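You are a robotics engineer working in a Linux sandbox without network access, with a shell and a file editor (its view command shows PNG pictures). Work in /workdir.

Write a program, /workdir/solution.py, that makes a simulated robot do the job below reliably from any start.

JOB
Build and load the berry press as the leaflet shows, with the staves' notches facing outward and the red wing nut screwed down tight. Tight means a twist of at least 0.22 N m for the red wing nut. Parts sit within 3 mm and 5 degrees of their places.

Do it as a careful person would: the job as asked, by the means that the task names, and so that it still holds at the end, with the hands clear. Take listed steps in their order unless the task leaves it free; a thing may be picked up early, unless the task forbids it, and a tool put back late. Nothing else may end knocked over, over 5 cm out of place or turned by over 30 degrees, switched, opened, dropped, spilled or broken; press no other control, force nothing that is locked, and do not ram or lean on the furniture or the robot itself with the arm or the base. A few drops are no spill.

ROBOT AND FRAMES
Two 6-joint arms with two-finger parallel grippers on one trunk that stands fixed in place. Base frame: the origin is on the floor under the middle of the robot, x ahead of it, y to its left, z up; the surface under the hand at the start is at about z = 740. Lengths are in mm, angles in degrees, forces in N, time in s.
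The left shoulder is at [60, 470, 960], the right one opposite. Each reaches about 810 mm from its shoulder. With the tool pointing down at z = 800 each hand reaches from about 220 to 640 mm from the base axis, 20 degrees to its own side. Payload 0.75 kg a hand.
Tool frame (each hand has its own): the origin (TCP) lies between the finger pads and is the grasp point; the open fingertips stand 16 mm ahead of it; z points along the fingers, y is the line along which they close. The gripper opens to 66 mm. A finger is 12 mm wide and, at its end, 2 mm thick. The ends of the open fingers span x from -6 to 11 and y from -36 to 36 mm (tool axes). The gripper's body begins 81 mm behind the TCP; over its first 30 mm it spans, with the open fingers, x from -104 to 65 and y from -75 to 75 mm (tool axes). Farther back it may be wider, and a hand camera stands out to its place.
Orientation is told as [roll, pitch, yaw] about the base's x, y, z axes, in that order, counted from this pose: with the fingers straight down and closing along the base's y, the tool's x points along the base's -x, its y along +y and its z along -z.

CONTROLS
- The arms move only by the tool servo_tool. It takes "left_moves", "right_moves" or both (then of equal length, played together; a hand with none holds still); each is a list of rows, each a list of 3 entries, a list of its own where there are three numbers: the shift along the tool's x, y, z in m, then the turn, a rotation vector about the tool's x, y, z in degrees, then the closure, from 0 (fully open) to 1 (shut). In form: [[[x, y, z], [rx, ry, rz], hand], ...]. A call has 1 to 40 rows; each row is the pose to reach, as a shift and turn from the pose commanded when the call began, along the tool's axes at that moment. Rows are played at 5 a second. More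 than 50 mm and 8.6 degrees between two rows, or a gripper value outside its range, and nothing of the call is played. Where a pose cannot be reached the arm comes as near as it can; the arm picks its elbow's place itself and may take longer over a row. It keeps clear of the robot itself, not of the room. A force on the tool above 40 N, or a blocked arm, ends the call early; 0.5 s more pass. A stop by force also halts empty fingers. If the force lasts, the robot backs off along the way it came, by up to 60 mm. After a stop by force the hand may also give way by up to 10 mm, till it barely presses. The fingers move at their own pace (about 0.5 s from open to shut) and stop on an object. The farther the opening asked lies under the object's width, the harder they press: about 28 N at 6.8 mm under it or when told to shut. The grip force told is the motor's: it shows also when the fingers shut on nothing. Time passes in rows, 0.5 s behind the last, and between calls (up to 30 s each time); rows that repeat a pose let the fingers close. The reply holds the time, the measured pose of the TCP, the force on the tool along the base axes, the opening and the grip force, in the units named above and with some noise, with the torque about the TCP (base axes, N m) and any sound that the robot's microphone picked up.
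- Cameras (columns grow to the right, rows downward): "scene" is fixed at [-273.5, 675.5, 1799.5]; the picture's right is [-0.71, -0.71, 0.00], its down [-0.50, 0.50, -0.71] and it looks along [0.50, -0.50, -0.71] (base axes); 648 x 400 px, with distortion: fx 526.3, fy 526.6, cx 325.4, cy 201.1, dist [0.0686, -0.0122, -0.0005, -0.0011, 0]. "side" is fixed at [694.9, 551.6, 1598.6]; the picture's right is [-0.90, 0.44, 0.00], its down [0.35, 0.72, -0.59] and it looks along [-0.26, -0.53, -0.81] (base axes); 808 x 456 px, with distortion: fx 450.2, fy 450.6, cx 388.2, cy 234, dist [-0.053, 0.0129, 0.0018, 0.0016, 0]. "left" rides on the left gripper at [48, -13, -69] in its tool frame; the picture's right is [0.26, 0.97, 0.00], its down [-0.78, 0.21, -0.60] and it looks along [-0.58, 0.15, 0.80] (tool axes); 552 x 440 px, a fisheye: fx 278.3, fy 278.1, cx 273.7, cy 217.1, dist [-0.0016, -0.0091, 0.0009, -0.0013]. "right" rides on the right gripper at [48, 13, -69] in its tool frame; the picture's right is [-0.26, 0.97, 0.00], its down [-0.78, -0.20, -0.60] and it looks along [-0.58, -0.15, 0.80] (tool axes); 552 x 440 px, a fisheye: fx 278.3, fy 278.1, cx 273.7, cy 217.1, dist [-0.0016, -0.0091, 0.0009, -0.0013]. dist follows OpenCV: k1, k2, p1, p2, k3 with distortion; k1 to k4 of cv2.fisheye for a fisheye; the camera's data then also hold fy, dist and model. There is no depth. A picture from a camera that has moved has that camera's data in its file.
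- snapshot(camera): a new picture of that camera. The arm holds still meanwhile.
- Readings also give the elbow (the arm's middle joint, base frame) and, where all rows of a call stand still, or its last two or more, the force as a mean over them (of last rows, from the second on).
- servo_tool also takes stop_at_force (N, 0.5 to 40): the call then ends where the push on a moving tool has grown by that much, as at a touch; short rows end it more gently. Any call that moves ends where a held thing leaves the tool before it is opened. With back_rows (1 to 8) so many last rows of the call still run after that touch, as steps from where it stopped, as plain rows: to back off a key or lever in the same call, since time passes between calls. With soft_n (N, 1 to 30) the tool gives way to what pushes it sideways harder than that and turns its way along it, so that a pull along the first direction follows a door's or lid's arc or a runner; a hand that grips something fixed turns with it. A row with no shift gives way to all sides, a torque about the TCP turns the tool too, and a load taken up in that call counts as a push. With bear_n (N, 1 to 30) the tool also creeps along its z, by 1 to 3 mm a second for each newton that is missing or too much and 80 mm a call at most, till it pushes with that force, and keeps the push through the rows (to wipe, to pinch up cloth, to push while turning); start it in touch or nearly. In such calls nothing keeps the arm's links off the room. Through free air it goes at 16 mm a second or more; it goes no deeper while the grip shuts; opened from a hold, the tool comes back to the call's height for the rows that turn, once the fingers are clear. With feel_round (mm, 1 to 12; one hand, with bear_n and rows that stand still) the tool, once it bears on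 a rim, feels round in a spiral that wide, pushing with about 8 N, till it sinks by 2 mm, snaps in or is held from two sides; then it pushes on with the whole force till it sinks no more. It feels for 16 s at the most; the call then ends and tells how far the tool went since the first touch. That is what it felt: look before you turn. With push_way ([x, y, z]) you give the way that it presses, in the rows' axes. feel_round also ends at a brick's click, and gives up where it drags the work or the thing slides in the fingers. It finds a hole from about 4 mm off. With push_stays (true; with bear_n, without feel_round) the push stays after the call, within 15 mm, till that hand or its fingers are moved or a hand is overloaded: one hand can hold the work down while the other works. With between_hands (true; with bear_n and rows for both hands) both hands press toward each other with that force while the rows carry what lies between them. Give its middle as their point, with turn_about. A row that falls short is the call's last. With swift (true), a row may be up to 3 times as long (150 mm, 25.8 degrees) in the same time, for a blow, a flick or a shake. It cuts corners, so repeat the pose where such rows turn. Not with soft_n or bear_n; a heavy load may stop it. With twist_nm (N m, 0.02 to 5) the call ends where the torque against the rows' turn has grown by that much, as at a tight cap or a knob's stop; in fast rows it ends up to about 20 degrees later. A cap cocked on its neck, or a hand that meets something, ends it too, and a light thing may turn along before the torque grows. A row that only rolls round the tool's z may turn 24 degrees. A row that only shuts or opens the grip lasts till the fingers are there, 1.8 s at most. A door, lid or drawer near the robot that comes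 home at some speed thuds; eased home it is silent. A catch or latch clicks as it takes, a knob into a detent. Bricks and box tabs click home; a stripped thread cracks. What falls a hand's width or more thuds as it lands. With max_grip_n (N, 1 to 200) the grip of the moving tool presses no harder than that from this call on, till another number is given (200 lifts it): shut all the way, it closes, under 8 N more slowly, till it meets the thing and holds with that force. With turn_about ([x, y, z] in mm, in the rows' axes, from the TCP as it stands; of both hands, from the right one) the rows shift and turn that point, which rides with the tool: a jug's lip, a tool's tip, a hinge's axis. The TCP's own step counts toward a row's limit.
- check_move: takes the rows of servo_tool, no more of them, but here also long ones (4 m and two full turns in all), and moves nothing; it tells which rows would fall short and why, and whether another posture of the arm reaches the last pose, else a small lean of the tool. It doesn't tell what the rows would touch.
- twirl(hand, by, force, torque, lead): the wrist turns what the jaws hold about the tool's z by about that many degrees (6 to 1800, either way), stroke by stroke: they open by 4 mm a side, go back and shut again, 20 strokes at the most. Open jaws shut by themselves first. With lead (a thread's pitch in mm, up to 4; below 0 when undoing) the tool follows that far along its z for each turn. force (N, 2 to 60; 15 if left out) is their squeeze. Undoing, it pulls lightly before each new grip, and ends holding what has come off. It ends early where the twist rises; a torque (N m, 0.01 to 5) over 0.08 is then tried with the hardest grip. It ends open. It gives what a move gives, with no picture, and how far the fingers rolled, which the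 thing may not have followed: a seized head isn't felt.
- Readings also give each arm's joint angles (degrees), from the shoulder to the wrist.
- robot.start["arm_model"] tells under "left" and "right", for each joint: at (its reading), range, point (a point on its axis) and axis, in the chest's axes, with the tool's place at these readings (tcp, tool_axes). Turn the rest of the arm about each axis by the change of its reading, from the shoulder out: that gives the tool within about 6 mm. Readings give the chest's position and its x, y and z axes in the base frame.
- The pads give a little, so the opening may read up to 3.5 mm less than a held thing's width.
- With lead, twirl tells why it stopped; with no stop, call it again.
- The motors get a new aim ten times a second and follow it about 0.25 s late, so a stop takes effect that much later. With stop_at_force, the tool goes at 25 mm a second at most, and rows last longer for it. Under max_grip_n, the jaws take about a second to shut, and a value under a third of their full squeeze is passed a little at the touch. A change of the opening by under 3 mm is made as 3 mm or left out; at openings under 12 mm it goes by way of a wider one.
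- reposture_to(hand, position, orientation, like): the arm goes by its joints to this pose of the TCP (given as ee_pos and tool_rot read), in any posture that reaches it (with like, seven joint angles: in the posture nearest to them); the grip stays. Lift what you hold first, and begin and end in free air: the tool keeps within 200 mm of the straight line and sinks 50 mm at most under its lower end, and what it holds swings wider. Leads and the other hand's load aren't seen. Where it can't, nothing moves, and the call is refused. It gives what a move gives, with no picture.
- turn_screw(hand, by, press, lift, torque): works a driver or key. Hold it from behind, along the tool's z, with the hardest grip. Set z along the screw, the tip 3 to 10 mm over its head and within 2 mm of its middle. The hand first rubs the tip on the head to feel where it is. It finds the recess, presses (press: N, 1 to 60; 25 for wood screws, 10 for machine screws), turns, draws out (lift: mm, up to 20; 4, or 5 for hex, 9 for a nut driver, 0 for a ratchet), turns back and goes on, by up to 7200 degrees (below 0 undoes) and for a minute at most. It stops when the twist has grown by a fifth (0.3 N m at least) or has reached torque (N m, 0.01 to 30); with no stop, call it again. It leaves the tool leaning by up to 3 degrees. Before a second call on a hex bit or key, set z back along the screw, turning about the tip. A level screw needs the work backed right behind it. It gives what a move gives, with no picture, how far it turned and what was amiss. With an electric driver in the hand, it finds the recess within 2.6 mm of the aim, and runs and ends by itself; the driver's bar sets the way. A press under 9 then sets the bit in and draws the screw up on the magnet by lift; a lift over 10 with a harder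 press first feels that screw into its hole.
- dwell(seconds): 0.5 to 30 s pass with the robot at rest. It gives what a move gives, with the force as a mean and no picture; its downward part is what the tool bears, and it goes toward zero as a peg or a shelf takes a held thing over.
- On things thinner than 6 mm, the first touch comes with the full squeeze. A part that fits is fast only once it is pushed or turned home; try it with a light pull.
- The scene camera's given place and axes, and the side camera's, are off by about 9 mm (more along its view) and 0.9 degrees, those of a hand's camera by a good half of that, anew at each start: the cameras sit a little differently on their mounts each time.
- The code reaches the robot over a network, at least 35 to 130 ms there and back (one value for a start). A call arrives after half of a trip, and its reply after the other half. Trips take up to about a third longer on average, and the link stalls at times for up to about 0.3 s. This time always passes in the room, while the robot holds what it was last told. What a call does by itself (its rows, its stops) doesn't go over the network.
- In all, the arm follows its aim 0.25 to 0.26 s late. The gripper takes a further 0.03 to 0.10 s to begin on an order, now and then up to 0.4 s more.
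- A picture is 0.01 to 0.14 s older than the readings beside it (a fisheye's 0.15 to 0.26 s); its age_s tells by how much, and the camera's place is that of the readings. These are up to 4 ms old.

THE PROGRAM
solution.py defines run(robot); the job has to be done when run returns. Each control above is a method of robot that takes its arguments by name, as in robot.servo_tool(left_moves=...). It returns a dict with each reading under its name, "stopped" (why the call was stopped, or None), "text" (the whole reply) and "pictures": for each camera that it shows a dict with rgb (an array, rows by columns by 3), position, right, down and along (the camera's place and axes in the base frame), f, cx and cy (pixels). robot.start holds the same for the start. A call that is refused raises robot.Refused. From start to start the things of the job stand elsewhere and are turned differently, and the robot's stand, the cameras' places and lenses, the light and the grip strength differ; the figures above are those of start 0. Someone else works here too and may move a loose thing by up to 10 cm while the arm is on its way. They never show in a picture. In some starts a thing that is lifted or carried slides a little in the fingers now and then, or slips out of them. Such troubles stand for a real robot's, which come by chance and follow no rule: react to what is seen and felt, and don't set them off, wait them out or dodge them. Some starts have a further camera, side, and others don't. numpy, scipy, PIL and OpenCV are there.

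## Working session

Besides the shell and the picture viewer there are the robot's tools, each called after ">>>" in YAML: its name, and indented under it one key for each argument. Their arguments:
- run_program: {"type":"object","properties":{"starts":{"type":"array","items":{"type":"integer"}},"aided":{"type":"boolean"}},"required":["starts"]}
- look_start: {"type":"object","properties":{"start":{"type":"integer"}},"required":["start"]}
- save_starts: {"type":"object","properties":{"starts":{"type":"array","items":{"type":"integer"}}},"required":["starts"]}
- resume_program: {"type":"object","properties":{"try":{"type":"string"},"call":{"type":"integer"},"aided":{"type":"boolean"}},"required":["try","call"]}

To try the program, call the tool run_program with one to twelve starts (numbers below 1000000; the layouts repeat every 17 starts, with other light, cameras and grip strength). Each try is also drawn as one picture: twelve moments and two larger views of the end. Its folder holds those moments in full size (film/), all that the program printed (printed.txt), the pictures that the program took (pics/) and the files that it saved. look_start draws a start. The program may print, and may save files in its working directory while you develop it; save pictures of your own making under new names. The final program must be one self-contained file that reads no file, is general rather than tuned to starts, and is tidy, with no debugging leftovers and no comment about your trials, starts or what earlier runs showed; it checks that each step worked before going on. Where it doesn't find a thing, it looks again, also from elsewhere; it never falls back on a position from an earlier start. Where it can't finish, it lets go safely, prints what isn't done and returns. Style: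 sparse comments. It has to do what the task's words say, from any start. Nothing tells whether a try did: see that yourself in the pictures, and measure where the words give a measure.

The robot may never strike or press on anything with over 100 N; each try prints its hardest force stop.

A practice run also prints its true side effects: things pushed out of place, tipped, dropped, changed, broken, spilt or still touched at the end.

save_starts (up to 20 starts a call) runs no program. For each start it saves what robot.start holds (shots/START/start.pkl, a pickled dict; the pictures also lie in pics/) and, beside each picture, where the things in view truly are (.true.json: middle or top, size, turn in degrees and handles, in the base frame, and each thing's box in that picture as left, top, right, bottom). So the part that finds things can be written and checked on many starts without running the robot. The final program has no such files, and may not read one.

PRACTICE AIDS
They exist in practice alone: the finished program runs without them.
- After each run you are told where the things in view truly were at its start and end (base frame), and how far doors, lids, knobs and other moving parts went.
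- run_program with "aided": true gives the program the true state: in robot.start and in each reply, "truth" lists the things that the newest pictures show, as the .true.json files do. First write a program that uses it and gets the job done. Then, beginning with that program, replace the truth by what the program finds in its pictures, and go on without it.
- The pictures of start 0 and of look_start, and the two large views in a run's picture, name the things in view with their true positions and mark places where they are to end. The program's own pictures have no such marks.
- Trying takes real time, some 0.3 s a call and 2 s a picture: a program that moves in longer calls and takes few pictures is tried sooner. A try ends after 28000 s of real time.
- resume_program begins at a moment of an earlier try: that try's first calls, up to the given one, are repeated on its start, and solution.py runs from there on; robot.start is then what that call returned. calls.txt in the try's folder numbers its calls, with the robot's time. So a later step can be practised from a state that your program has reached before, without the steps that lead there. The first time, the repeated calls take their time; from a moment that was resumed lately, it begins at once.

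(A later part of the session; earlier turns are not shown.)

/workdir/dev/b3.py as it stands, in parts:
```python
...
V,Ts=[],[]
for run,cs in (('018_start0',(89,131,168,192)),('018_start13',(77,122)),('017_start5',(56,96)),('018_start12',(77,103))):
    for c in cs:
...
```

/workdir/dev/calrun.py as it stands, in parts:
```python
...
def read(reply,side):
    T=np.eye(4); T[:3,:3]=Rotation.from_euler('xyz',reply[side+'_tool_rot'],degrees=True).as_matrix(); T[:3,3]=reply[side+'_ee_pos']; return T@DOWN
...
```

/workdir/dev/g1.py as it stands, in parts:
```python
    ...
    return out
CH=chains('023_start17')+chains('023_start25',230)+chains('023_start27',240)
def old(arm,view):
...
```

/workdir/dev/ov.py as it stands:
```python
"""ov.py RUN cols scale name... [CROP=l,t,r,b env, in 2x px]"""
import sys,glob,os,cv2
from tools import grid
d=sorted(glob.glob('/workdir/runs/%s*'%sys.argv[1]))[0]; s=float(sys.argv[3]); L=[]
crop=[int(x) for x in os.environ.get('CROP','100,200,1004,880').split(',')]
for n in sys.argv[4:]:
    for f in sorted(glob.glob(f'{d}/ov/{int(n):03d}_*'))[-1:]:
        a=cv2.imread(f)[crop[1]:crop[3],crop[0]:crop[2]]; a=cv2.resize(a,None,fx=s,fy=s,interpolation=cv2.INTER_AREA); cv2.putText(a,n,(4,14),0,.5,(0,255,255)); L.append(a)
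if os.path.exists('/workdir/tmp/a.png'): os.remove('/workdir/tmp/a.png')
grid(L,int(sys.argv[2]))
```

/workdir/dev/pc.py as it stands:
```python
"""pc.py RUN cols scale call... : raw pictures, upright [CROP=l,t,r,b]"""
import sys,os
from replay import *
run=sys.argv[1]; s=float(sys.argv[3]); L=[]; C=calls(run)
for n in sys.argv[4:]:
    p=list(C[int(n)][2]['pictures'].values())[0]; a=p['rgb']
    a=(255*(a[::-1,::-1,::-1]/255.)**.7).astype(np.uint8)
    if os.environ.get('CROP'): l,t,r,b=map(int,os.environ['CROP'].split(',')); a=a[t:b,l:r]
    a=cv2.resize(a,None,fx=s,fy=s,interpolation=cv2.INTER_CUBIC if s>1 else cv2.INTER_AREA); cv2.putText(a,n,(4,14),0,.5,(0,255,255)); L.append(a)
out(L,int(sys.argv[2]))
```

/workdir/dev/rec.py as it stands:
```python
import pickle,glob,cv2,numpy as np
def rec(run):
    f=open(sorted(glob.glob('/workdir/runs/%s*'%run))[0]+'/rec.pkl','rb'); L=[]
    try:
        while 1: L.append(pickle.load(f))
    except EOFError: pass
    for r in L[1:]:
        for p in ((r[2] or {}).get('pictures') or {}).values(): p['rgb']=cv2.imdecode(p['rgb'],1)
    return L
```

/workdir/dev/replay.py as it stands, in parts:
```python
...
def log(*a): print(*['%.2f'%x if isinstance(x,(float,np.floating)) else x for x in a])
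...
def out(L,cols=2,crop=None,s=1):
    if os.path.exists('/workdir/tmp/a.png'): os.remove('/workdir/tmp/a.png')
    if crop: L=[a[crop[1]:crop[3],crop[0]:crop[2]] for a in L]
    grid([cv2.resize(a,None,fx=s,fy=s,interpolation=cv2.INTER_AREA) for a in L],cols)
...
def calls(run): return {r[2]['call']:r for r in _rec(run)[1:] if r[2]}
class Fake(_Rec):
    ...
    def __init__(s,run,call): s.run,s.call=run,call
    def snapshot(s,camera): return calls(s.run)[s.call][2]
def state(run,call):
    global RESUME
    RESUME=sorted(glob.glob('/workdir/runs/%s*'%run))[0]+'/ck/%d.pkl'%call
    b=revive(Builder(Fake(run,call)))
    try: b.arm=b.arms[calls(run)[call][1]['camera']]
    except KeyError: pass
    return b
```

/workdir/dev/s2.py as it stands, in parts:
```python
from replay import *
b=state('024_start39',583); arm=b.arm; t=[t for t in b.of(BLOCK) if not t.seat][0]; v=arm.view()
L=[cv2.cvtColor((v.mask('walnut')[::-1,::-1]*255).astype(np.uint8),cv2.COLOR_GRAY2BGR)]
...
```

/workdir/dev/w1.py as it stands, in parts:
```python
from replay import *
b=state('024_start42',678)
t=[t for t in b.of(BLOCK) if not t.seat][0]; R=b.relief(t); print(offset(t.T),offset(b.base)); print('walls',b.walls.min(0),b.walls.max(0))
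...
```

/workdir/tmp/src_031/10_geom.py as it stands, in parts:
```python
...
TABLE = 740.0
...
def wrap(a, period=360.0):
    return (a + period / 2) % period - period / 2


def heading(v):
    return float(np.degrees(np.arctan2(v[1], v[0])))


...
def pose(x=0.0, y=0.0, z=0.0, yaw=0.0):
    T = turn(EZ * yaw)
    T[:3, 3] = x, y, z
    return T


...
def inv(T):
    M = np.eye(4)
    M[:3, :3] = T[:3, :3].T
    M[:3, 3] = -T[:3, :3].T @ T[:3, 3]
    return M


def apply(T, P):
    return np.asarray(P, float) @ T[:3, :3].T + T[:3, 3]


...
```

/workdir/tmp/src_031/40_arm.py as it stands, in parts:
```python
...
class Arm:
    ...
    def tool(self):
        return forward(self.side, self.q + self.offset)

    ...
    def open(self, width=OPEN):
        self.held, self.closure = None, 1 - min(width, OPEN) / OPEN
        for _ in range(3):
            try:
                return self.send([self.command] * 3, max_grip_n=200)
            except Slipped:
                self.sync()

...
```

```bash
cd /workdir && cat src/10_geom.py src/37_find.py src/20_shapes.py src/22_base.py src/15_kin.py
```

```text
from collections import Counter
from copy import copy
from functools import lru_cache, partial
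from itertools import islice, product

import numpy as np
import cv2
from scipy.ndimage import maximum_filter1d
from scipy.optimize import least_squares
from scipy.spatial import ConvexHull, cKDTree
from scipy.spatial.transform import Rotation

TABLE = 740.0
EX, EY, EZ = np.eye(3)


# ---------------------------------------------------------------- geometry

def unit(v):
    v = np.asarray(v, float)
    return v / (np.linalg.norm(v, axis=-1, keepdims=True) + 1e-12)


def norm(v):
    return float(np.linalg.norm(v))


def wrap(a, period=360.0):
    return (a + period / 2) % period - period / 2


def heading(v):
    return float(np.degrees(np.arctan2(v[1], v[0])))


def polar(angle, r=1.0, z=0.0):
    return np.array([r * np.cos(np.radians(angle)), r * np.sin(np.radians(angle)), z])


def pose(x=0.0, y=0.0, z=0.0, yaw=0.0):
    T = turn(EZ * yaw)
    T[:3, 3] = x, y, z
    return T


def turn(rotvec):
    T = np.eye(4)
    T[:3, :3] = cv2.Rodrigues(np.radians(rotvec))[0]
    return T


def motion(d):
    """Pose from a shift (mm) and a rotation vector (degrees)."""
    T = turn(d[3:])
    T[:3, 3] = d[:3]
    return T


def offset(T):
    return np.r_[T[:3, 3], Rotation.from_matrix(T[:3, :3]).as_rotvec(degrees=True)]


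def inv(T):
    M = np.eye(4)
    M[:3, :3] = T[:3, :3].T
    M[:3, 3] = -T[:3, :3].T @ T[:3, 3]
    return M


def apply(T, P):
    return np.asarray(P, float) @ T[:3, :3].T + T[:3, 3]


def shifted(T, d):
    M = T.copy()
    M[:3, 3] += d
    return M


def yaw_of(T):
    return heading(T[:3, 0])


def lean_of(T):
    return float(np.degrees(np.arccos(np.clip(T[2, 2], -1, 1))))


def gap(A, B):
    """Distance and angle between two poses."""
    d = offset(inv(A) @ B)
    return norm(d[:3]), norm(d[3:])


def hunt(view, parts, starts, reach):
    """For each start pose, the nearby level shift at which the outline best fences in the parts' colour."""
    colour = parts[0][0].colour
    blur = max(1.0, reach / 12)
    mask = cv2.GaussianBlur(view.mask(colour), (0, 0), blur)
    clear = view.clear()
    grid = np.stack(np.meshgrid(*[np.linspace(-reach, reach, 13)] * 2), -1).reshape(-1, 1, 2)
    found = []
    for T in starts:
        things = [(shape, T @ at, 1) for shape, at in parts]
        traces = [Trace(view, shape, at, things, False) for shape, at, _ in things]
        uv, normal = (np.vstack([getattr(t, name)[t.rim] for t in traces]) for name in ('uv', 'normal'))
        if len(uv) < 8:
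            continue
        every = len(uv) // 120 + 1
        uv, normal = uv[::every] + grid, normal[::every] * 1.8 * blur
        match = ((sample(mask, uv - normal) - sample(mask, uv + normal)) * sample(clear, uv)).mean(1)
        middle = apply(T, parts[0][0].ball()[0])
        moved = view.on_level(view.project(middle) + grid[match.argmax()], middle[2])[0]
        found.append((match.max(), shifted(T, moved - middle)))
    return sorted(found, key=lambda f: -f[0])


def swing(view, body, steps):
    """Starts a body at that one of a grid of motions at which its outline best fences in its colour."""
    shape, frame = body.parts[0][0], view.tool @ body.pivot if body.held else body.pivot
    trace = Trace(view, shape, body.placed(view), solids(view, [body]))
    if trace.rim.sum() < 8:
        return
    every = np.flatnonzero(trace.rim)[::trace.rim.sum() // 150 + 1]
    P, normal, weight = apply(inv(frame), trace.P[every]), trace.normal[every], trace.weight[every]
    mask, D = cv2.GaussianBlur(view.mask(shape.colour), (0, 0), 1.5), np.array(list(product(*steps)), float)
    turns = Rotation.from_rotvec(D[:, 3:], degrees=True).as_matrix()
    uv = view.project(apply(frame, P @ turns.transpose(0, 2, 1) + D[:, None, :3]))
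    match = (sample(mask, uv - 2.5 * normal) - sample(mask, uv + 2.5 * normal)) @ weight / weight.sum()
    body.d = D[np.argmax(match - 0.01 * np.linalg.norm(D / body.sigma, axis=1))]


def span(reach, step):
    return np.arange(-reach, reach + step / 2, step)


def blobs(view, colour, level, least):
    """Where the patches of a colour lie at that level, and their areas in square millimetres."""
    mask = cv2.morphologyEx((view.mask(colour) * view.clear() > 0.5).astype(np.uint8), cv2.MORPH_OPEN, np.ones((3, 3)))
    _, _, stats, middles = cv2.connectedComponentsWithStats(mask)
    found = []
    for pixels, uv in zip(stats[1:, cv2.CC_STAT_AREA], middles[1:]):
        p = view.on_level(uv, level)[0]
        scale = norm(p - view.camera[:3, 3]) / view.lens.f[0]
        if pixels * scale ** 2 > least and pixels > 40 and 120 < p[0] < 800 and abs(p[1]) < 750:
            found.append((p, pixels * scale ** 2, scale))
    return found


def merit(view, body):
    """How well a fitted body matches: its edges, the colour they fence in, and how much of it is in view."""
    things, eye = solids(view, [body]), view.camera[:3, 3]
    steps, shown = [[0]], []
    for shape, T, _ in things[:len(body.parts)]:
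        trace, mask = Trace(view, shape, T, things), view.mask(shape.colour)
        steps.append((sample(mask, trace.uv - 3 * trace.normal) - sample(mask, trace.uv + 3 * trace.normal))[trace.rim])
        uv = view.project(apply(T, shape.skin(6)))
        shown.append((sample(view.clear(), uv) * view.lens.inside(uv)).mean())
    return body.score * np.concatenate(steps).mean() * np.mean(shown)


def appraise(view, kind, T, reach):
    """A body of that kind fitted near a pose on its level, with its merit."""
    tool, body = view.tool, Body(kind.parts, T, (8, 8, 8, 3, 3, 10) if lean_of(kind.parts[0][1]) > 45 else (8, 8, 0, 0, 0, 10))
    fit(view, [body], (0, 0, 3, 0.3, 0.3, 0), reach)
    body.view, body.kind, body.merit = view, kind, merit(view, body) + max(0, body.score - 0.55)
    view.tool = tool
    return body


def spot(view, kind):
    """Bodies of a kind that the view shows on their level."""
    for p, area, scale in blobs(view, kind.shape.colour, kind.level + kind.middle[2], 0.35 * kind.radius ** 2):
        if area > 12 * kind.radius ** 2 or scale > 2.0:
            continue
        starts = [pose(p[0], p[1], kind.level, yaw) for yaw in range(0, kind.period, 15)]
        tried = []
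        for match, T in hunt(view, kind.parts, starts, min(0.8 * kind.radius, 50) / scale):
            if match < 0.12 or len(tried) == 3:
                break
            if all(abs(wrap(yaw_of(T) - yaw_of(S), kind.period)) > 35 for S in tried):
                tried.append(T)
                T = hunt(view, kind.parts, [T @ pose(yaw=a) for a in (-6, 0, 6)], 12)[0][1]
                yield appraise(view, kind, T, int(3 + 6 / scale))


def spot_group(views, group, shifts):
    """The best match of a group of parts; as a row also matches when shifted by a part, the views vote on that."""
    found = sorted((body for view in views for body in spot(view, group)), key=lambda b: -b.merit)
    if not found:
        return None
    witnesses = list(dict.fromkeys(b.view for b in found if norm(b.T[:3, 3] - found[0].T[:3, 3]) < 100))[:4]
    votes = [[appraise(view, group, found[0].T @ pose(x), 10) for view in witnesses] for x in shifts]
    return max(max(votes, key=lambda bodies: sum(b.merit for b in bodies)), key=lambda b: b.merit)


def table_front(views):
    """How near a thing may stand: a little behind the last edge across the table that is neither a seam nor a shadow."""
    across = np.arange(150, 400, 1.5)
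    P, rows = np.stack(np.meshgrid(across, np.arange(-560, 560, 8.0), TABLE), -1)[:, :, 0], []
    for view in views:
        uv = view.project(P)
        sees = (sample(view.clear(), uv) > 0.99) & (np.linalg.norm(P - view.camera[:3, 3], axis=2) < 480)
        tones = cv2.blur(sample(view.tones, uv), (1, 5)) * [0.5, 3, 3]
        sharp = maximum_filter1d(np.linalg.norm(tones[:, 8:-5] - tones[:, 5:-8], axis=2), 7, axis=1)
        lasting = np.linalg.norm(tones[:, 13:] - tones[:, :-13], axis=2)
        rows.append(np.ma.array(np.minimum(sharp, lasting), mask=~(sees[:, 13:] & sees[:, :-13])))
    step = np.ma.median(np.ma.vstack(rows), 0).filled(0)
    return across[5:-8][step >= 0.75 * step.max()][-1] + 20


def walls(views):
    """Points of the table where the leaflet or a wall stands."""
    P = np.stack(np.meshgrid(np.arange(564, 900, 6.0), np.arange(-800, 800, 6.0), TABLE), -1)[:, :, 0]
    wood, paper = np.zeros((2, *P.shape[:2]))
    for view in views:
        uv = view.project(P)
        sees = sample(view.clear(), uv) * view.lens.inside(uv) * (np.linalg.norm(P - view.camera[:3, 3], axis=2) < 750)
        wood += sees * sample(view.mask('table'), uv)
        paper += sees * sample(view.mask('paper'), uv)
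    _, labels, stats, _ = cv2.connectedComponentsWithStats((paper > np.maximum(wood, 0.7)).astype(np.uint8))
    large = ((labels > 0) & (stats[labels, cv2.CC_STAT_AREA] > 300)).astype(np.uint8)
    return P[cv2.morphologyEx(large, cv2.MORPH_CLOSE, np.ones((9, 9))) > 0]


def finger_shape(side):
    def points(rows):
        return [(x, side * y, z) for x, y, z in rows]
    blade = [(8.8, 0, 16), (-0.9, 0, 16), (8.8, 2.1, 16), (-0.9, 2.1, 16),
             (20.2, 5.7, -42), (20.2, 27.8, -42), (-25.8, 6.9, -54), (-25.8, 26, -54)]
    shape = Shape('dark').hull(points(blade), step=1.5, sharp=120, keep=lambda a, b: max(a[2], b[2]) > 0)
    swollen = [(x + np.sign(x - 4), y + (1 if i % 2 * (i > 3) or i in (2, 3) else -1), z + 1) for i, (x, y, z) in enumerate(blade)]
    shape.cover = Shape().hull(points(swollen), weight=0)
    knuckle = [(21, -41), (26, -46), (28, -54), (25, -61), (20, -80), (-26, -80), (-27, -52)]
    shape.cover.hull(points([(x, y, z) for x, z in knuckle for y in (4.5, 29)]), weight=0)
    return shape


FINGERS = {side: finger_shape(side) for side in (-1, 1)}


def fingers(width, **options):
    return [Body(FINGERS[side], pose(y=side * width / 2), **options) for side in (-1, 1)]


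def hand_shape(side):
    body = Shape().box((-26, 26), (-76, 76), (-112, -76), weight=0).box((-104, -20), (-24, 24), (-140, -92), weight=0)
    return body.box((25, 68), (side * 3, side * 25), (-95, -66), weight=0).box((-35, 35), (-35, 35), (-235, -110), weight=0)


HANDS = {'left': hand_shape(-1), 'right': hand_shape(1)}


@lru_cache(None)
def hand_cloud(side, width):
    """Points on the gripper's body and its fingers, in the tool's frame; a narrow gap between the fingers counts as solid."""
    clouds = [HANDS[side].skin(7)]
    for way, finger in FINGERS.items():
        tip, rest = finger.skin(2), finger.cover.skin(5)
        points = np.vstack([tip[tip[:, 2] > -25], rest[rest[:, 2] <= -25]])
        clouds.append(points + EY * way * width / 2)
    if width < 26:
        clouds.append(points[::3] * [1, 0, 1])
    return np.vstack(clouds)


def base_shape():
    s = Shape('green').lathe([(0, 39.7), (91.6, 39.7), (93.5, 46), (97, 62), (91.5, 62), (91.5, FLOOR), (0, FLOOR)], hide=(5,), sharp=40)
    top, slant = 67.3, np.tan(np.radians(18))
    for k in range(10):
        at = pose(yaw=18 + 36 * k)
        wall = [(77.3, FLOOR), (77.3, top), (72.1, top), (70.2, 64.6), (70.2, FLOOR)]
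        s.hull(apply(at, [(r, side * r * slant, z) for side in (-1, 1) for r, z in wall]), sharp=35,
               keep=lambda a, b: min(a[2], b[2]) > 60 and norm(a - b) > 20)
        lip = [(50.6, FLOOR), (50.6, top), (54.2, top), (55.2, 65.5), (55.2, FLOOR)]
        s.hull(apply(at, [(r, y, z) for y in (-10, 10) for r, z in lip]), sharp=35, keep=lambda a, b: max(a[2], b[2]) > 60)
        wedge = [(59, 3.2, FLOOR), (59, 3.2, 64), (59.6, 2.2, top), (73.4, 7.9, FLOOR), (73.4, 7.9, 64), (73.4, 6.7, top)]
        s.hull(apply(pose(yaw=36 * k), [(r, side * y, z) for side in (-1, 1) for r, y, z in wedge]), sharp=35,
               keep=lambda a, b: min(a[2], b[2]) > 66)
    s.prism([(-9.1, FLOOR), (9.1, FLOOR), (6.4, 57.4), (-6.4, 57.4)], (-46, 46))
    leg = [(105.7, 10, 2.5), (88, 10, 2.5), (76.6, 12.8, 39.7), (50, 12.8, 39.7)]
    for a in (90, 210, 330):
        s.hull(apply(pose(yaw=a), [(r, side * y, z) for side in (-1, 1) for r, y, z in leg]), keep=lambda a, b: min(a[2], b[2]) < 30)
    return s


FLOOR, SPINDLE_TOP = 50.0, 216.0
BASE = base_shape()
SPINDLE = Shape('steel').lathe([(0, 57), (6.9, 57), (6.9, SPINDLE_TOP - 4), (3.9, SPINDLE_TOP), (0, SPINDLE_TOP)], hide=(1,))
PRESS = [(BASE, np.eye(4)), (SPINDLE, np.eye(4))]
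SPOUT = Shape().box((-8, 8), (-127, -85), (15, 50), weight=0)


# ---------------------------------------------------------------- kinematics

SHOULDER = {'left': np.array([60.0, 470.0, 960.0]), 'right': np.array([60.0, -470.0, 960.0])}
DOWN = turn(EY * 180)
UPPER, FORE, HAND = np.array([59.55, 0, 300.0]), 300.0, 199.8
REACH = 590.0
PLATFORM = np.array([160.0, 838.0])  # its front face and its top


def forward(side, q):
    T = pose(*SHOULDER[side], q[0]) @ turn(EY * q[1]) @ pose(*UPPER) @ turn(EY * q[2]) @ pose(z=FORE, yaw=q[3])
    return T @ turn(EY * q[4]) @ pose(z=HAND, yaw=q[5])


def wrist(side, T):
    return T[:3, 3] - HAND * T[:3, 2] - SHOULDER[side]


def joints(side, T):
    w, upper, bend = wrist(side, T), norm(UPPER), np.arctan2(UPPER[0], UPPER[2])
    elbow = np.arccos(np.clip((w @ w - upper ** 2 - FORE ** 2) / (2 * FORE * upper), -1, 1))
    lift = np.arctan2(np.hypot(w[0], w[1]), w[2]) - np.arctan2(FORE * np.sin(elbow), upper + FORE * np.cos(elbow))
    q = np.r_[heading(w), np.degrees([lift - bend, elbow + bend])]
    M = (inv(pose(yaw=q[0]) @ turn(EY * (q[1] + q[2]))) @ T)[:3, :3]
    return np.r_[q, heading(M[:, 2]), np.degrees(np.arccos(np.clip(M[2, 2], -1, 1))), heading(M[2] * [-1, 1, 1])]


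def change(A, B):
    """Shift and turn from pose A to pose B, along the base axes."""
    return np.r_[B[:3, 3] - A[:3, 3], Rotation.from_matrix(B[:3, :3] @ A[:3, :3].T).as_rotvec(degrees=True)]


def jacobian(side, q):
    T = forward(side, q)
    return np.transpose([change(T, forward(side, q + 0.01 * e)) / 0.01 for e in np.eye(6)])
```

```bash
cd /workdir/dev && CROP=130,220,380,440 python3 pc.py 031_start72 4 1.3 295 337 376 398 420 442 464 498
```

```text
(no output)
```

View /workdir/tmp/a.png

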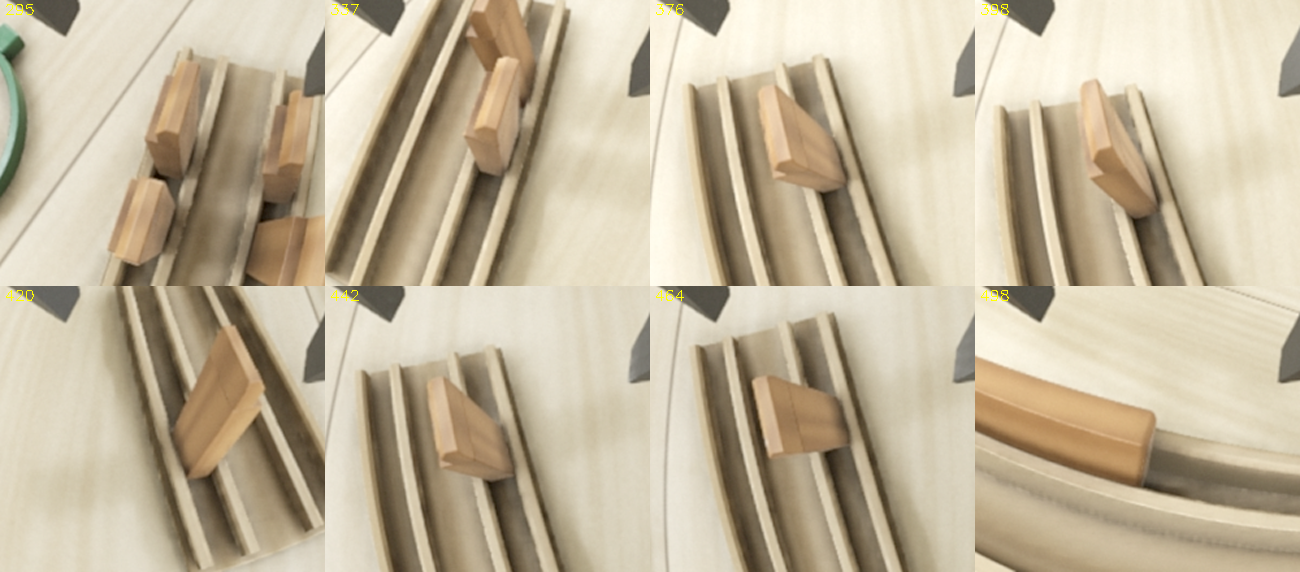

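```bash
cd /workdir/dev && cat > dr.py <<'EOF'
from replay import *
L=[]
for run,c in (('018_start0',139),('019_start7',86),('021_start19',52),('022_start27',193),('023_start25',320),('023_start27',252),('024_start39',324),('024_start42',447),('024_start42',463),('024_start43',483),('025_start46',338),('018_start12',329)):
    try: C=calls(run)
    except Exception as e: print(run,e); continue
    ks=[k for k in sorted(C) if k>c and C[k][0]=='snapshot'][:1]
    for k in ks:
        a=list(C[k][2]['pictures'].values())[0]['rgb']; a=(255*(a[::-1,::-1,::-1]/255.)**.7).astype(np.uint8)[120:,40:-40]
        a=cv2.resize(a,None,fx=.7,fy=.7,interpolation=cv2.INTER_AREA); cv2.putText(a,run+' %d'%k,(4,14),0,.5,(0,0,255)); L.append(a)
out(L,4)
EOF
python3 dr.py
```

```text
(no output)
```

View /workdir/tmp/a.png

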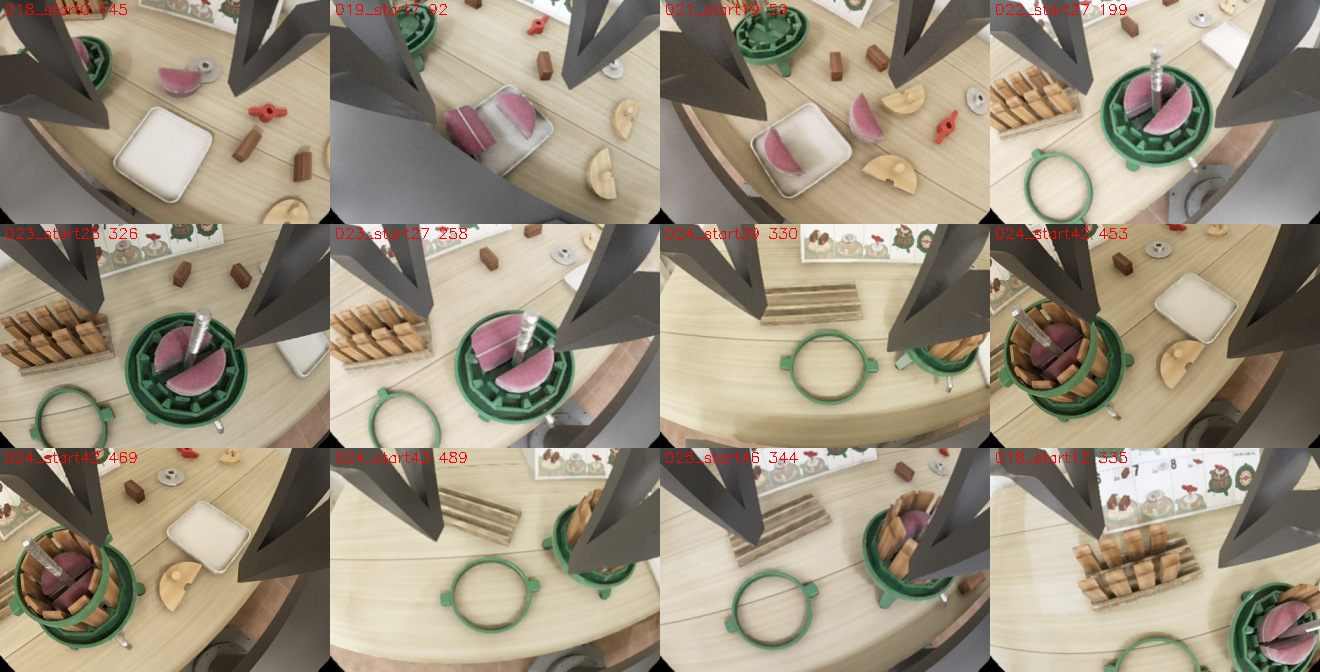

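```bash
cd /workdir/dev && CROP=250,250,850,750 python3 ov.py 031_start74 3 0.72 394 403 432 438 448 461
```

```text
(no output)
```

View /workdir/tmp/a.png

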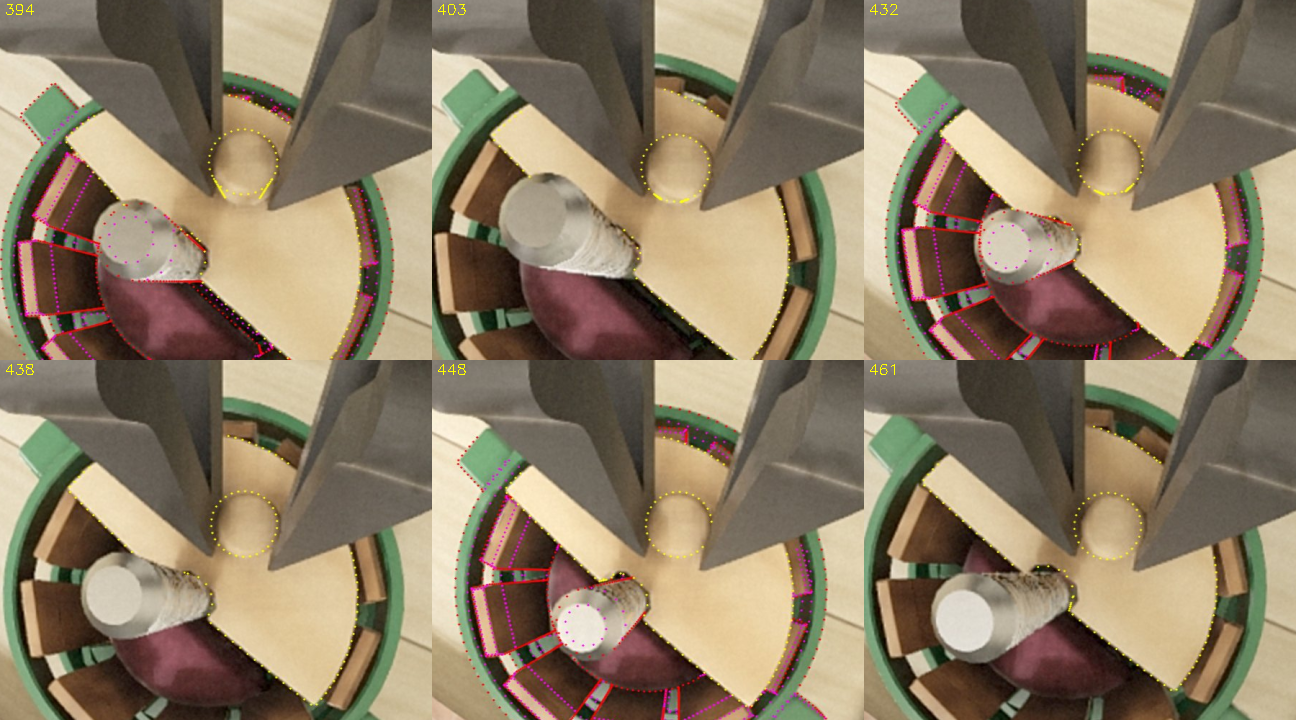

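```bash
cd /workdir/dev && cat st.py; python3 st.py 028_start60 028_start61 028_start62 028_start63 028_start64 028_start67 2>&1 | cut -c1-200 | head -70; python3 dg.py 028 | grep -o 'start[0-9]*\|board:snag@[0-9]*' | tr '\n' ' '
```

```text
"""st.py RUN... : true stave radius/tilt and hoop offset over time (changes only)"""
from replay import *
import sys,replay,re
for run in sys.argv[1:]:
    d=sorted(glob.glob('/workdir/runs/%s*'%run))[0]; L=open(d+'/log.txt').read()
    marks={m[2]:int(m[1]) for m in re.finditer(r'\[(\d+) \d+\] MARK (.*?) real',L)}
    C=calls(run); snaps=[c for c,r in C.items() if r[0]=='snapshot']; seen={}; B=None; last=None
    for c in snaps:
        tr=C[c][2]['truth']; tr=tr.get('things',tr) if isinstance(tr,dict) else tr
        base=[x for x in tr if x['name']=='press base']
        if base: B=pose(*base[0]['centre'][:2],TABLE,base[0]['yaw'])@pose(y=8.4)
        if B is None or c<marks['pulp bag']: continue
        for x in tr:
            p=apply(inv(B),x['centre'])
            if 'stave' in x['name'] and np.hypot(*p[:2])<70 and p[2]<100: seen[round((heading(p)-18)/36)%10]=(np.hypot(*p[:2]),x['tilt'])
            if 'hoop' in x['name'] and np.hypot(*p[:2])<20: seen['h']=p
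        if c in [max(s for s in snaps if s<=m) for k,m in marks.items() if k in('stave','hoop','half board')]:
            print(run[-2:],c,' '.join('%4.1f%s'%(seen[k][0]-62.7,'/%d'%seen[k][1] if seen[k][1] else '  ') for k in range(10) if k in seen),'hoop',seen.get('h'))
    calls.cache_clear()
60 324  0.6   -0.3    0.2    0.2   -0.3    0.2    0.8    0.9    1.3    0.8   hoop None
60 342  0.6   -0.3   -0.8/1 -0.5/1 -0.3   -0.2    0.8   -0.1    1.3   -0.2/2 hoop [  1.6  -2.5 135. ]
60 492  0.6   -0.3    0.2   -0.5   -0.3   -0.2    0.8   -0.1    0.5    0.8   hoop [  0.8  -0.4 135. ]
61 433 -0.6    0.1    0.5    1.0    1.6    1.3    0.5    0.2   -0.6    0.1   hoop None
61 477 -0.4    0.1    0.5    1.0    1.6/1  1.5    0.5    0.2   -0.6    0.1   hoop [ -0.1   0.7 135. ]
61 575 -0.4    0.1    0.5    1.0    1.6    1.5    0.5    0.2   -0.6    0.1   hoop [ -0.1   0.7 135. ]
62 412 -0.1    0.0    0.2    1.2    0.7    0.6    1.1   -0.2    0.4    0.8   hoop None
62 436 -1.4/3  0.0    0.2    1.2    0.7    0.6    1.1   -0.2    0.4    0.8   hoop [  0.6  -0.4 135. ]
62 624 -0.5    1.4/1  0.2    1.2    0.4   -0.7/1 -0.2/1 -0.2    0.4    0.8   hoop [  1.7   1.5 135. ]
63 397  0.5   -0.8    0.1    0.5    0.4    0.2    0.3    0.8    0.4    0.8   hoop None
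63 416  0.5   -0.8    0.1    0.5    0.4   -1.6/3  0.3    0.8    0.4   -0.2   hoop [  0.5  -1.4 135. ]
63 673 -0.5   -0.3    0.1    0.5    0.7   -0.7/2  0.3    0.8    1.9/1  0.8/1 hoop [ -0.5  -1.3 135. ]
64 399  0.6    0.3    0.9   -0.3   -0.0   -0.7   -0.0   -0.3    0.5    0.2   hoop None
64 422  0.6    0.3    0.9    0.5   -2.2/3 -0.7   -0.8   -0.3    0.5    0.5   hoop [  0.2   1.6 135. ]
64 641  0.9    0.3   -0.1   -0.3   -0.0   -0.4   -0.8   -0.3   -0.1    0.2   hoop [ -0.8   0.6 135. ]
67 344  0.4    0.4    0.9    1.0    0.5    0.4    0.7   -0.3    0.4    1.0   hoop None
67 365  0.4    0.4    0.9    1.0   -0.5/2 -1.5/2  0.1   -0.3   -0.2/1  0.1/1 hoop [ -1.7   0.7 135. ]
67 454  0.4    0.4    0.9    1.0   -0.5/1 -1.5/1  0.1   -0.3   -0.2    0.1   hoop [ -1.7   0.7 135. ]
start60 start61 start62 board:snag@537 board:snag@569 board:snag@590 start63 board:snag@453 start64 board:snag@534 start65 start66 board:snag@407 start67 
```

```bash
cd /workdir/dev && cat > hl.py <<'EOF'
"""hl.py RUN... : stave lean after each hoop placement, staves numbered from the gripped side"""
from replay import *
import sys,replay,re
for d in sorted(sum((glob.glob('/workdir/runs/%s*'%r) for r in sys.argv[1:]),[])):
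    run=d.split('/')[-1]; L=open(d+'/log.txt').read()
    C=calls(run); snaps=[c for c,r in C.items() if r[0]=='snapshot']; seen={}; B=None
    ev={int(m[1]) for m in re.finditer(r'\[(\d+) \d+\] PLACED hoop',L)}
    for c in snaps:
        tr=C[c][2]['truth']; tr=tr.get('things',tr) if isinstance(tr,dict) else tr
        base=[x for x in tr if x['name']=='press base']
        if base: B=pose(*base[0]['centre'][:2],TABLE,base[0]['yaw'])@pose(y=8.4)
        if B is None: continue
        for x in tr:
            p=apply(inv(B),x['centre'])
            if 'stave' in x['name'] and np.hypot(*p[:2])<70 and p[2]<100: seen[round((heading(p)-18)/36)%10]=x['tilt']
            if 'hoop' in x['name'] and np.hypot(*p[:2])<20: seen['h']=p
        if c in ev:
            b=state(run,c); a=heading(apply(inv(B),b.arm.tool[:3,3])); k0=0 if abs(a)<90 else 5
            g=b.arm.grasp; sunk=re.findall(r'sunk to [\d.]+ \[([^\]]*)\]',L[:L.index('[%d '%c)])[-1].split()
            print(run[-2:],c,'at %4.0f'%wrap(a-36*k0),'w%.0f'%g.width,''.join(str(int(seen.get((k+k0)%10,0))).replace('0','.') for k in range(-5,5)),'hoop',(seen.get('h')*(1 if k0==0 else -1))[:2],'sunk',np.array(sunk,float))
    calls.cache_clear()
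EOF
python3 hl.py 027 028 026 2>&1 | cut -c1-150
```

```text
48 350 at   -3 w24 ....33.... hoop [0.6 0.4] sunk [ 0.3  0.8 -5.6  0.2  0.4  0.1]
48 612 at    0 w21 .........1 hoop [-0.4  0.4] sunk [ 0.4  0.5 -1.1 -0.6  0.5 -0.1]
49 373 at   -5 w24 ....33.... hoop [-0.1  1.3] sunk [-1.5  1.6 -8.   0.6  0.6 -0. ]
50 334 at   -5 w24 ..1.34.... hoop [-0.2 -1.6] sunk [ 0.2  0.2 -4.7 -0.1  0.4 -0.1]
50 725 at    1 w21 3......... hoop [ 0.1 -0.4] sunk [-0.5 -0.9 -0.5  1.5  0.1  0. ]
50 748 at    1 w21 .......... hoop [ 1.1 -0.4] sunk [-0.6  0.1 -1.3  1.2 -0.3  0.2]
50 772 at    2 w21 .......... hoop [ 1.1 -0.4] sunk [-0.8 -0.7 -1.9  1.1 -0.3  0.3]
51 376 at   -6 w24 1111.2.... hoop [0.3 2.3] sunk [ 0.7 -0.7 -4.9 -0.2  0.1  0. ]
51 399 at   -5 w21 .........1 hoop [1.  0.2] sunk [-0.3  0.1 -0.8 -1.5 -0.4 -0. ]
51 420 at   -5 w21 .......... hoop [ 0.9 -0.8] sunk [-0.3  0.4 -1.5 -1.5 -0.1  0.3]
52 487 at  -12 w24 .....2.... hoop [2.1 0.6] sunk [ 0.2 -0.6 -4.   0.   0.6  0.1]
53 338 at  -12 w24 ....2..... hoop [ 0.9 -0.8] sunk [-1.5 -0.1 -5.9  0.1  0.4 -0.1]
54 393 at   -6 w24 .1...21... hoop [0.8 2.4] sunk [-0.4 -0.4 -8.7  0.4  0.2  0.3]
54 414 at   -5 w21 .......... hoop [0.7 0.4] sunk [-0.3  0.3 -0.5 -1.  -0.1  0. ]
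55 343 at    0 w24 .1...2.... hoop [1.  1.2] sunk [ 0.  -0.2 -8.1  0.6  0.3  0.1]
56 419 at   -6 w24 .....1.... hoop [0.5 1.4] sunk [ 0.2  0.3 -8.5 -0.1 -0.   0.3]
56 591 at   -5 w21 .......... hoop [-0.4  0.3] sunk [-1.  -0.3 -0.6 -0.1  1.6 -0.3]
57 516 at   -9 w24 .....4.... hoop [-0.5 -0.1] sunk [ -1.4   0.9 -11.5   0.4   0.5   0.1]
58 472 at   77 w6 .......2.. hoop [-0.4  1.3] sunk [ -1.4   1.8 -11.3   0.    0.2  -0.2]
58 573 at   -5 w21 1......... hoop [ 1.4 -0. ] sunk [-0.1  1.3 -0.4 -1.4  0.4  0.1]
59 359 at   -2 w24 111..1.... hoop [1.6 1.3] sunk [ 1.1 -0.  -9.1 -0.1 -0.1  0.1]
59 375 at   -0 w21 .......... hoop [-0.4  0.4] sunk [ 0.5 -0.2 -1.1 -0.5  1.  -0.3]
60 342 at  -12 w24 ....2..11. hoop [ 1.6 -2.5] sunk [-1.9 -1.5 -7.9 -0.1  0.2  0.2]
60 475 at   -8 w21 .......... hoop [1.9 0.4] sunk [ 0.4  0.6  0.1 -2.1  0.2  0.2]
60 492 at   -8 w21 .......... hoop [ 0.8 -0.4] sunk [ 0.   0.1 -0.4 -1.5 -0.  -0.1]
61 455 at   -5 w24 .11..2.... hoop [0.7 2.4] sunk [-0.   1.4 -9.4  0.4 -0.   0.2]
61 477 at    2 w21 .........1 hoop [-0.1  0.7] sunk [-0.8  0.  -1.2  0.7  0.   0.1]
62 436 at   -3 w24 .....3.... hoop [ 0.6 -0.4] sunk [-1.1 -0.1 -8.5  0.1  0.7 -0.1]
63 416 at  -10 w24 .....3.... hoop [-0.5  1.4] sunk [ 0.4 -0.3 -9.1 -0.4  0.6  0.4]
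64 420 at   -1 w24 ....3..... hoop [-0.2 -1.6] sunk [-0.2 -1.8 -9.2  0.3 -0.1 -0. ]
64 599 at   -1 w21 .......... hoop [ 1.8 -0.6] sunk [-0.9 -0.3  0.  -0.1 -1.   0.1]
64 619 at   -2 w21 .......... hoop [ 0.8 -1.6] sunk [-0.9  0.3 -2.1  0.4 -0.2  0.1]
64 641 at   -0 w21 .......... hoop [ 0.8 -0.6] sunk [-0.9  0.8 -1.2  0.2 -0.3  0.4]
66 383 at   -2 w24 .....2.... hoop [1.  0.5] sunk [ 0.8 -0.2 -9.7  0.4  0.4  0.3]
67 365 at  -11 w24 ....22..11 hoop [ 1.7 -0.7] sunk [ 0.4  0.3 -9.3 -0.3  0.7  0.5]
```

```bash
cd /workdir && W=150 ./lg 031_start73 'move|PLACED|seated|SNAG|fine|sight' | awk -F'[[ ]' '$2>=140 && $2<=480' | grep -v PLACED | head -75; python3 dev/dg.py 031 | grep 'start7[38]'
```

```text
[148 258] seated stave score 0.64 [-1 0.4 1.9 0.5 -0.9] 
[148 258] move left 11 lean 0 [471.4 383.6 748] [359.3 105.1 790] True
[151 264] sight stave score 0.63 merit 0.33 [0.2 0.6 0 0.1 0.2 -1.6] [1.9 -1.2 2.1 -0.2 -0.3 0.2]
[166 288] seated stave score 0.70 [2.1 1.3 4.2 0.8 -0.5] AMISS 
[166 288] move left 13 lean 11 [356.3 104.7 794.2] [359.3 105.1 790] True
[168 290] sight stave score 0.64 merit 0.44 [0.6 -0.2 0.1 0.1 -0.5 -1.4] [0 0.6 -0.3 0 -0.2 0.2]
[179 306] SNAGGED (2.559998342181186, 1.7602159447320174)
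[189 319] SNAGGED (1.4693500991544914, 1.391344324022899)
[202 336] seated stave score 0.76 [4.5 0.6 3.7 2.5 -0.2] 
[202 336] move left 0 lean 0 [519.7 520.3 748] [435.4 197 790] True
[205 344] sight stave score 0.53 merit 0.27 [0.5 -0.7 0 -0.4 0.5 0.6] [3.2 -1.7 7.6 -0.5 -0.5 0.1]
[225 375] seated stave score 0.64 [-1.3 0 3.5 0.4 -0.2] 
[225 375] move left 13 lean 12 [523.5 476.4 748] [329.5 129.8 790] True
[228 381] sight stave score 0.69 merit 0.36 [-0.2 0.2 0 0.3 0.1 -0.9] [5 -2.7 3.1 -0.7 -0.2 -0.3]
[244 406] seated stave score 0.69 [3.8 0.5 4.6 1.2 -0.3] AMISS 
[244 406] move left 13 lean 11 [326.3 133.4 794.6] [329.5 129.8 790] True
[246 408] sight stave score 0.58 merit 0.39 [-0.3 0.2 0.1 0.1 -0.1 -1.6] [-0.1 -0.4 0.1 -0.1 0.1 0.1]
[264 431] seated stave score 0.67 [3.5 0.5 5 1.2 -0.7] AMISS 
[264 431] move left 13 lean 11 [326.4 133.1 795] [329.5 129.8 790] True
[266 433] sight stave score 0.72 merit 0.44 [0.8 0.2 0.2 0 -0.2 -0.4] [-0.1 -0.2 0.2 -0.1 0.1 0]
[282 455] seated stave score 0.67 [3.3 0.6 4.6 1.3 -0.4] AMISS 
[282 455] move left 13 lean 11 [326.4 133 794.6] [329.5 129.8 790] True
[284 457] sight stave score 0.59 merit 0.39 [0 0.4 0.1 0 -0.5 -1.7] [-0.1 -0.4 0.2 0 0 0]
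[302 480] seated stave score 0.68 [3.5 0.4 4.6 1.4 -0.7] AMISS 
[302 480] move left 0 lean 0 [463.8 471.2 748] [405.5 221.7 790] True
[305 489] sight stave score 0.57 merit 0.34 [0.3 0.1 0 -0.1 0 0.2] [4.1 -1.6 4.9 0 -0.3 0]
[321 513] seated stave score 0.61 [-0.6 -0.2 2 1.6 -0.5] 
[321 513] move left 13 lean 12 [527.3 432.6 748] [319.9 167.4 790] True
[324 520] sight stave score 0.69 merit 0.40 [0.3 0.3 0 0.2 -0.2 -0.1] [5.1 -1.8 4.4 -0.4 0 -0.1]
[339 542] seated stave score 0.70 [3.8 1.1 4.2 1.5 -0.8] AMISS 
[339 542] move left 13 lean 11 [318.4 172.4 794.2] [319.9 167.4 790] True
[341 544] sight stave score 0.72 merit 0.42 [0.6 0.3 0.3 -0.2 -0.4 -0.5] [-0.3 -0.6 0.9 0 0.1 -0.1]
[357 565] seated stave score 0.71 [3.3 0.7 4.9 1.8 -1.1] AMISS 
[357 565] move left 13 lean 10 [318.8 172.1 795] [319.9 167.4 790] True
[359 567] sight stave score 0.70 merit 0.41 [0.8 0 0.1 -0.1 -0.2 -0.7] [0.2 -0.7 0.7 0.1 0.2 -0.1]
[385 598] seated stave score 0.71 [3.8 0.5 5.5 1.7 -0.5] AMISS 
[385 598] move left 13 lean 10 [319.1 172.6 795.5] [319.9 167.4 790] True
[387 600] sight stave score 0.73 merit 0.43 [0.6 0.2 0.2 0.1 -0.3 -1] [0.2 -0.7 0.7 0 0.1 -0.1]
[398 616] SNAGGED (6.072712831701245, 3.762131327664293)
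[406 627] SNAGGED (3.600922207234398, 2.4334476695695098)
[420 645] seated stave score 0.71 [3.7 0.7 4.7 2 -0.6] AMISS 
[420 645] move left 0 lean 0 [467.6 427.4 748] [366.9 224.2 790] True
[424 655] sight stave score 0.56 merit 0.34 [0 0 0 -0.1 0.2 0.7] [4.7 -0.4 3.4 0.1 -0.5 0]
[441 679] seated stave score 0.59 [-0.8 -1 4 0.6 0.2] AMISS 
[441 679] move left 2 lean 11 [365.8 223 794] [366.9 224.2 790] True
[443 681] sight stave score 0.62 merit 0.34 [-1.2 0 -0.1 0 0.2 -0.4] [0.2 0.2 0.9 0.1 0.1 0.1]
[443 681] fine after all stave [-2.1 -1 3.9 0.8 -0.2] 
[443 681] move left 11 lean 0 [531.2 388.8 748] [334.1 203.4 790] True
[446 688] sight stave score 0.70 merit 0.49 [0.3 0.7 0 0.1 -0.4 0.9] [5 -1.6 1.8 -0.2 -0.2 -0.1]
[472 720] seated stave score 0.56 [-0.4 0.4 1.3 1.5 -2.5] 
[472 720] move left 25 lean 0 [338.6 392.8 740] [382.4 163.4 867.6] True
[475 728] sight hoop score 0.66 merit 0.32 [-0.7 -1.1 0 0 0 -0.6] [-0.5 0.3 5.1 0.6 0 0]
start73 strokes 14 bag:amiss@83 stave:amiss@166 stave:snag@179 stave:snag@189 stave:amiss@244 stave:amiss@264 stave:amiss@282 stave:amiss@302 stave:amiss@339 stave:amiss@357 stave:amiss@385 stave:snag@398 stave:snag@406 stave:amiss@420 stave:amiss@441 :real2025@944 
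start78 strokes 14 :STOP(force)@78 board:snag@476 board:snag@501 board:snag@537 board:snag@540 board:snag@576 block:amiss@687 plate:snag@727 plate:snag@730 nut:snag@786 nut:snag@796 nut:snag@819 nut:snag@828 nut:snag@867 :real2314@1040 
```

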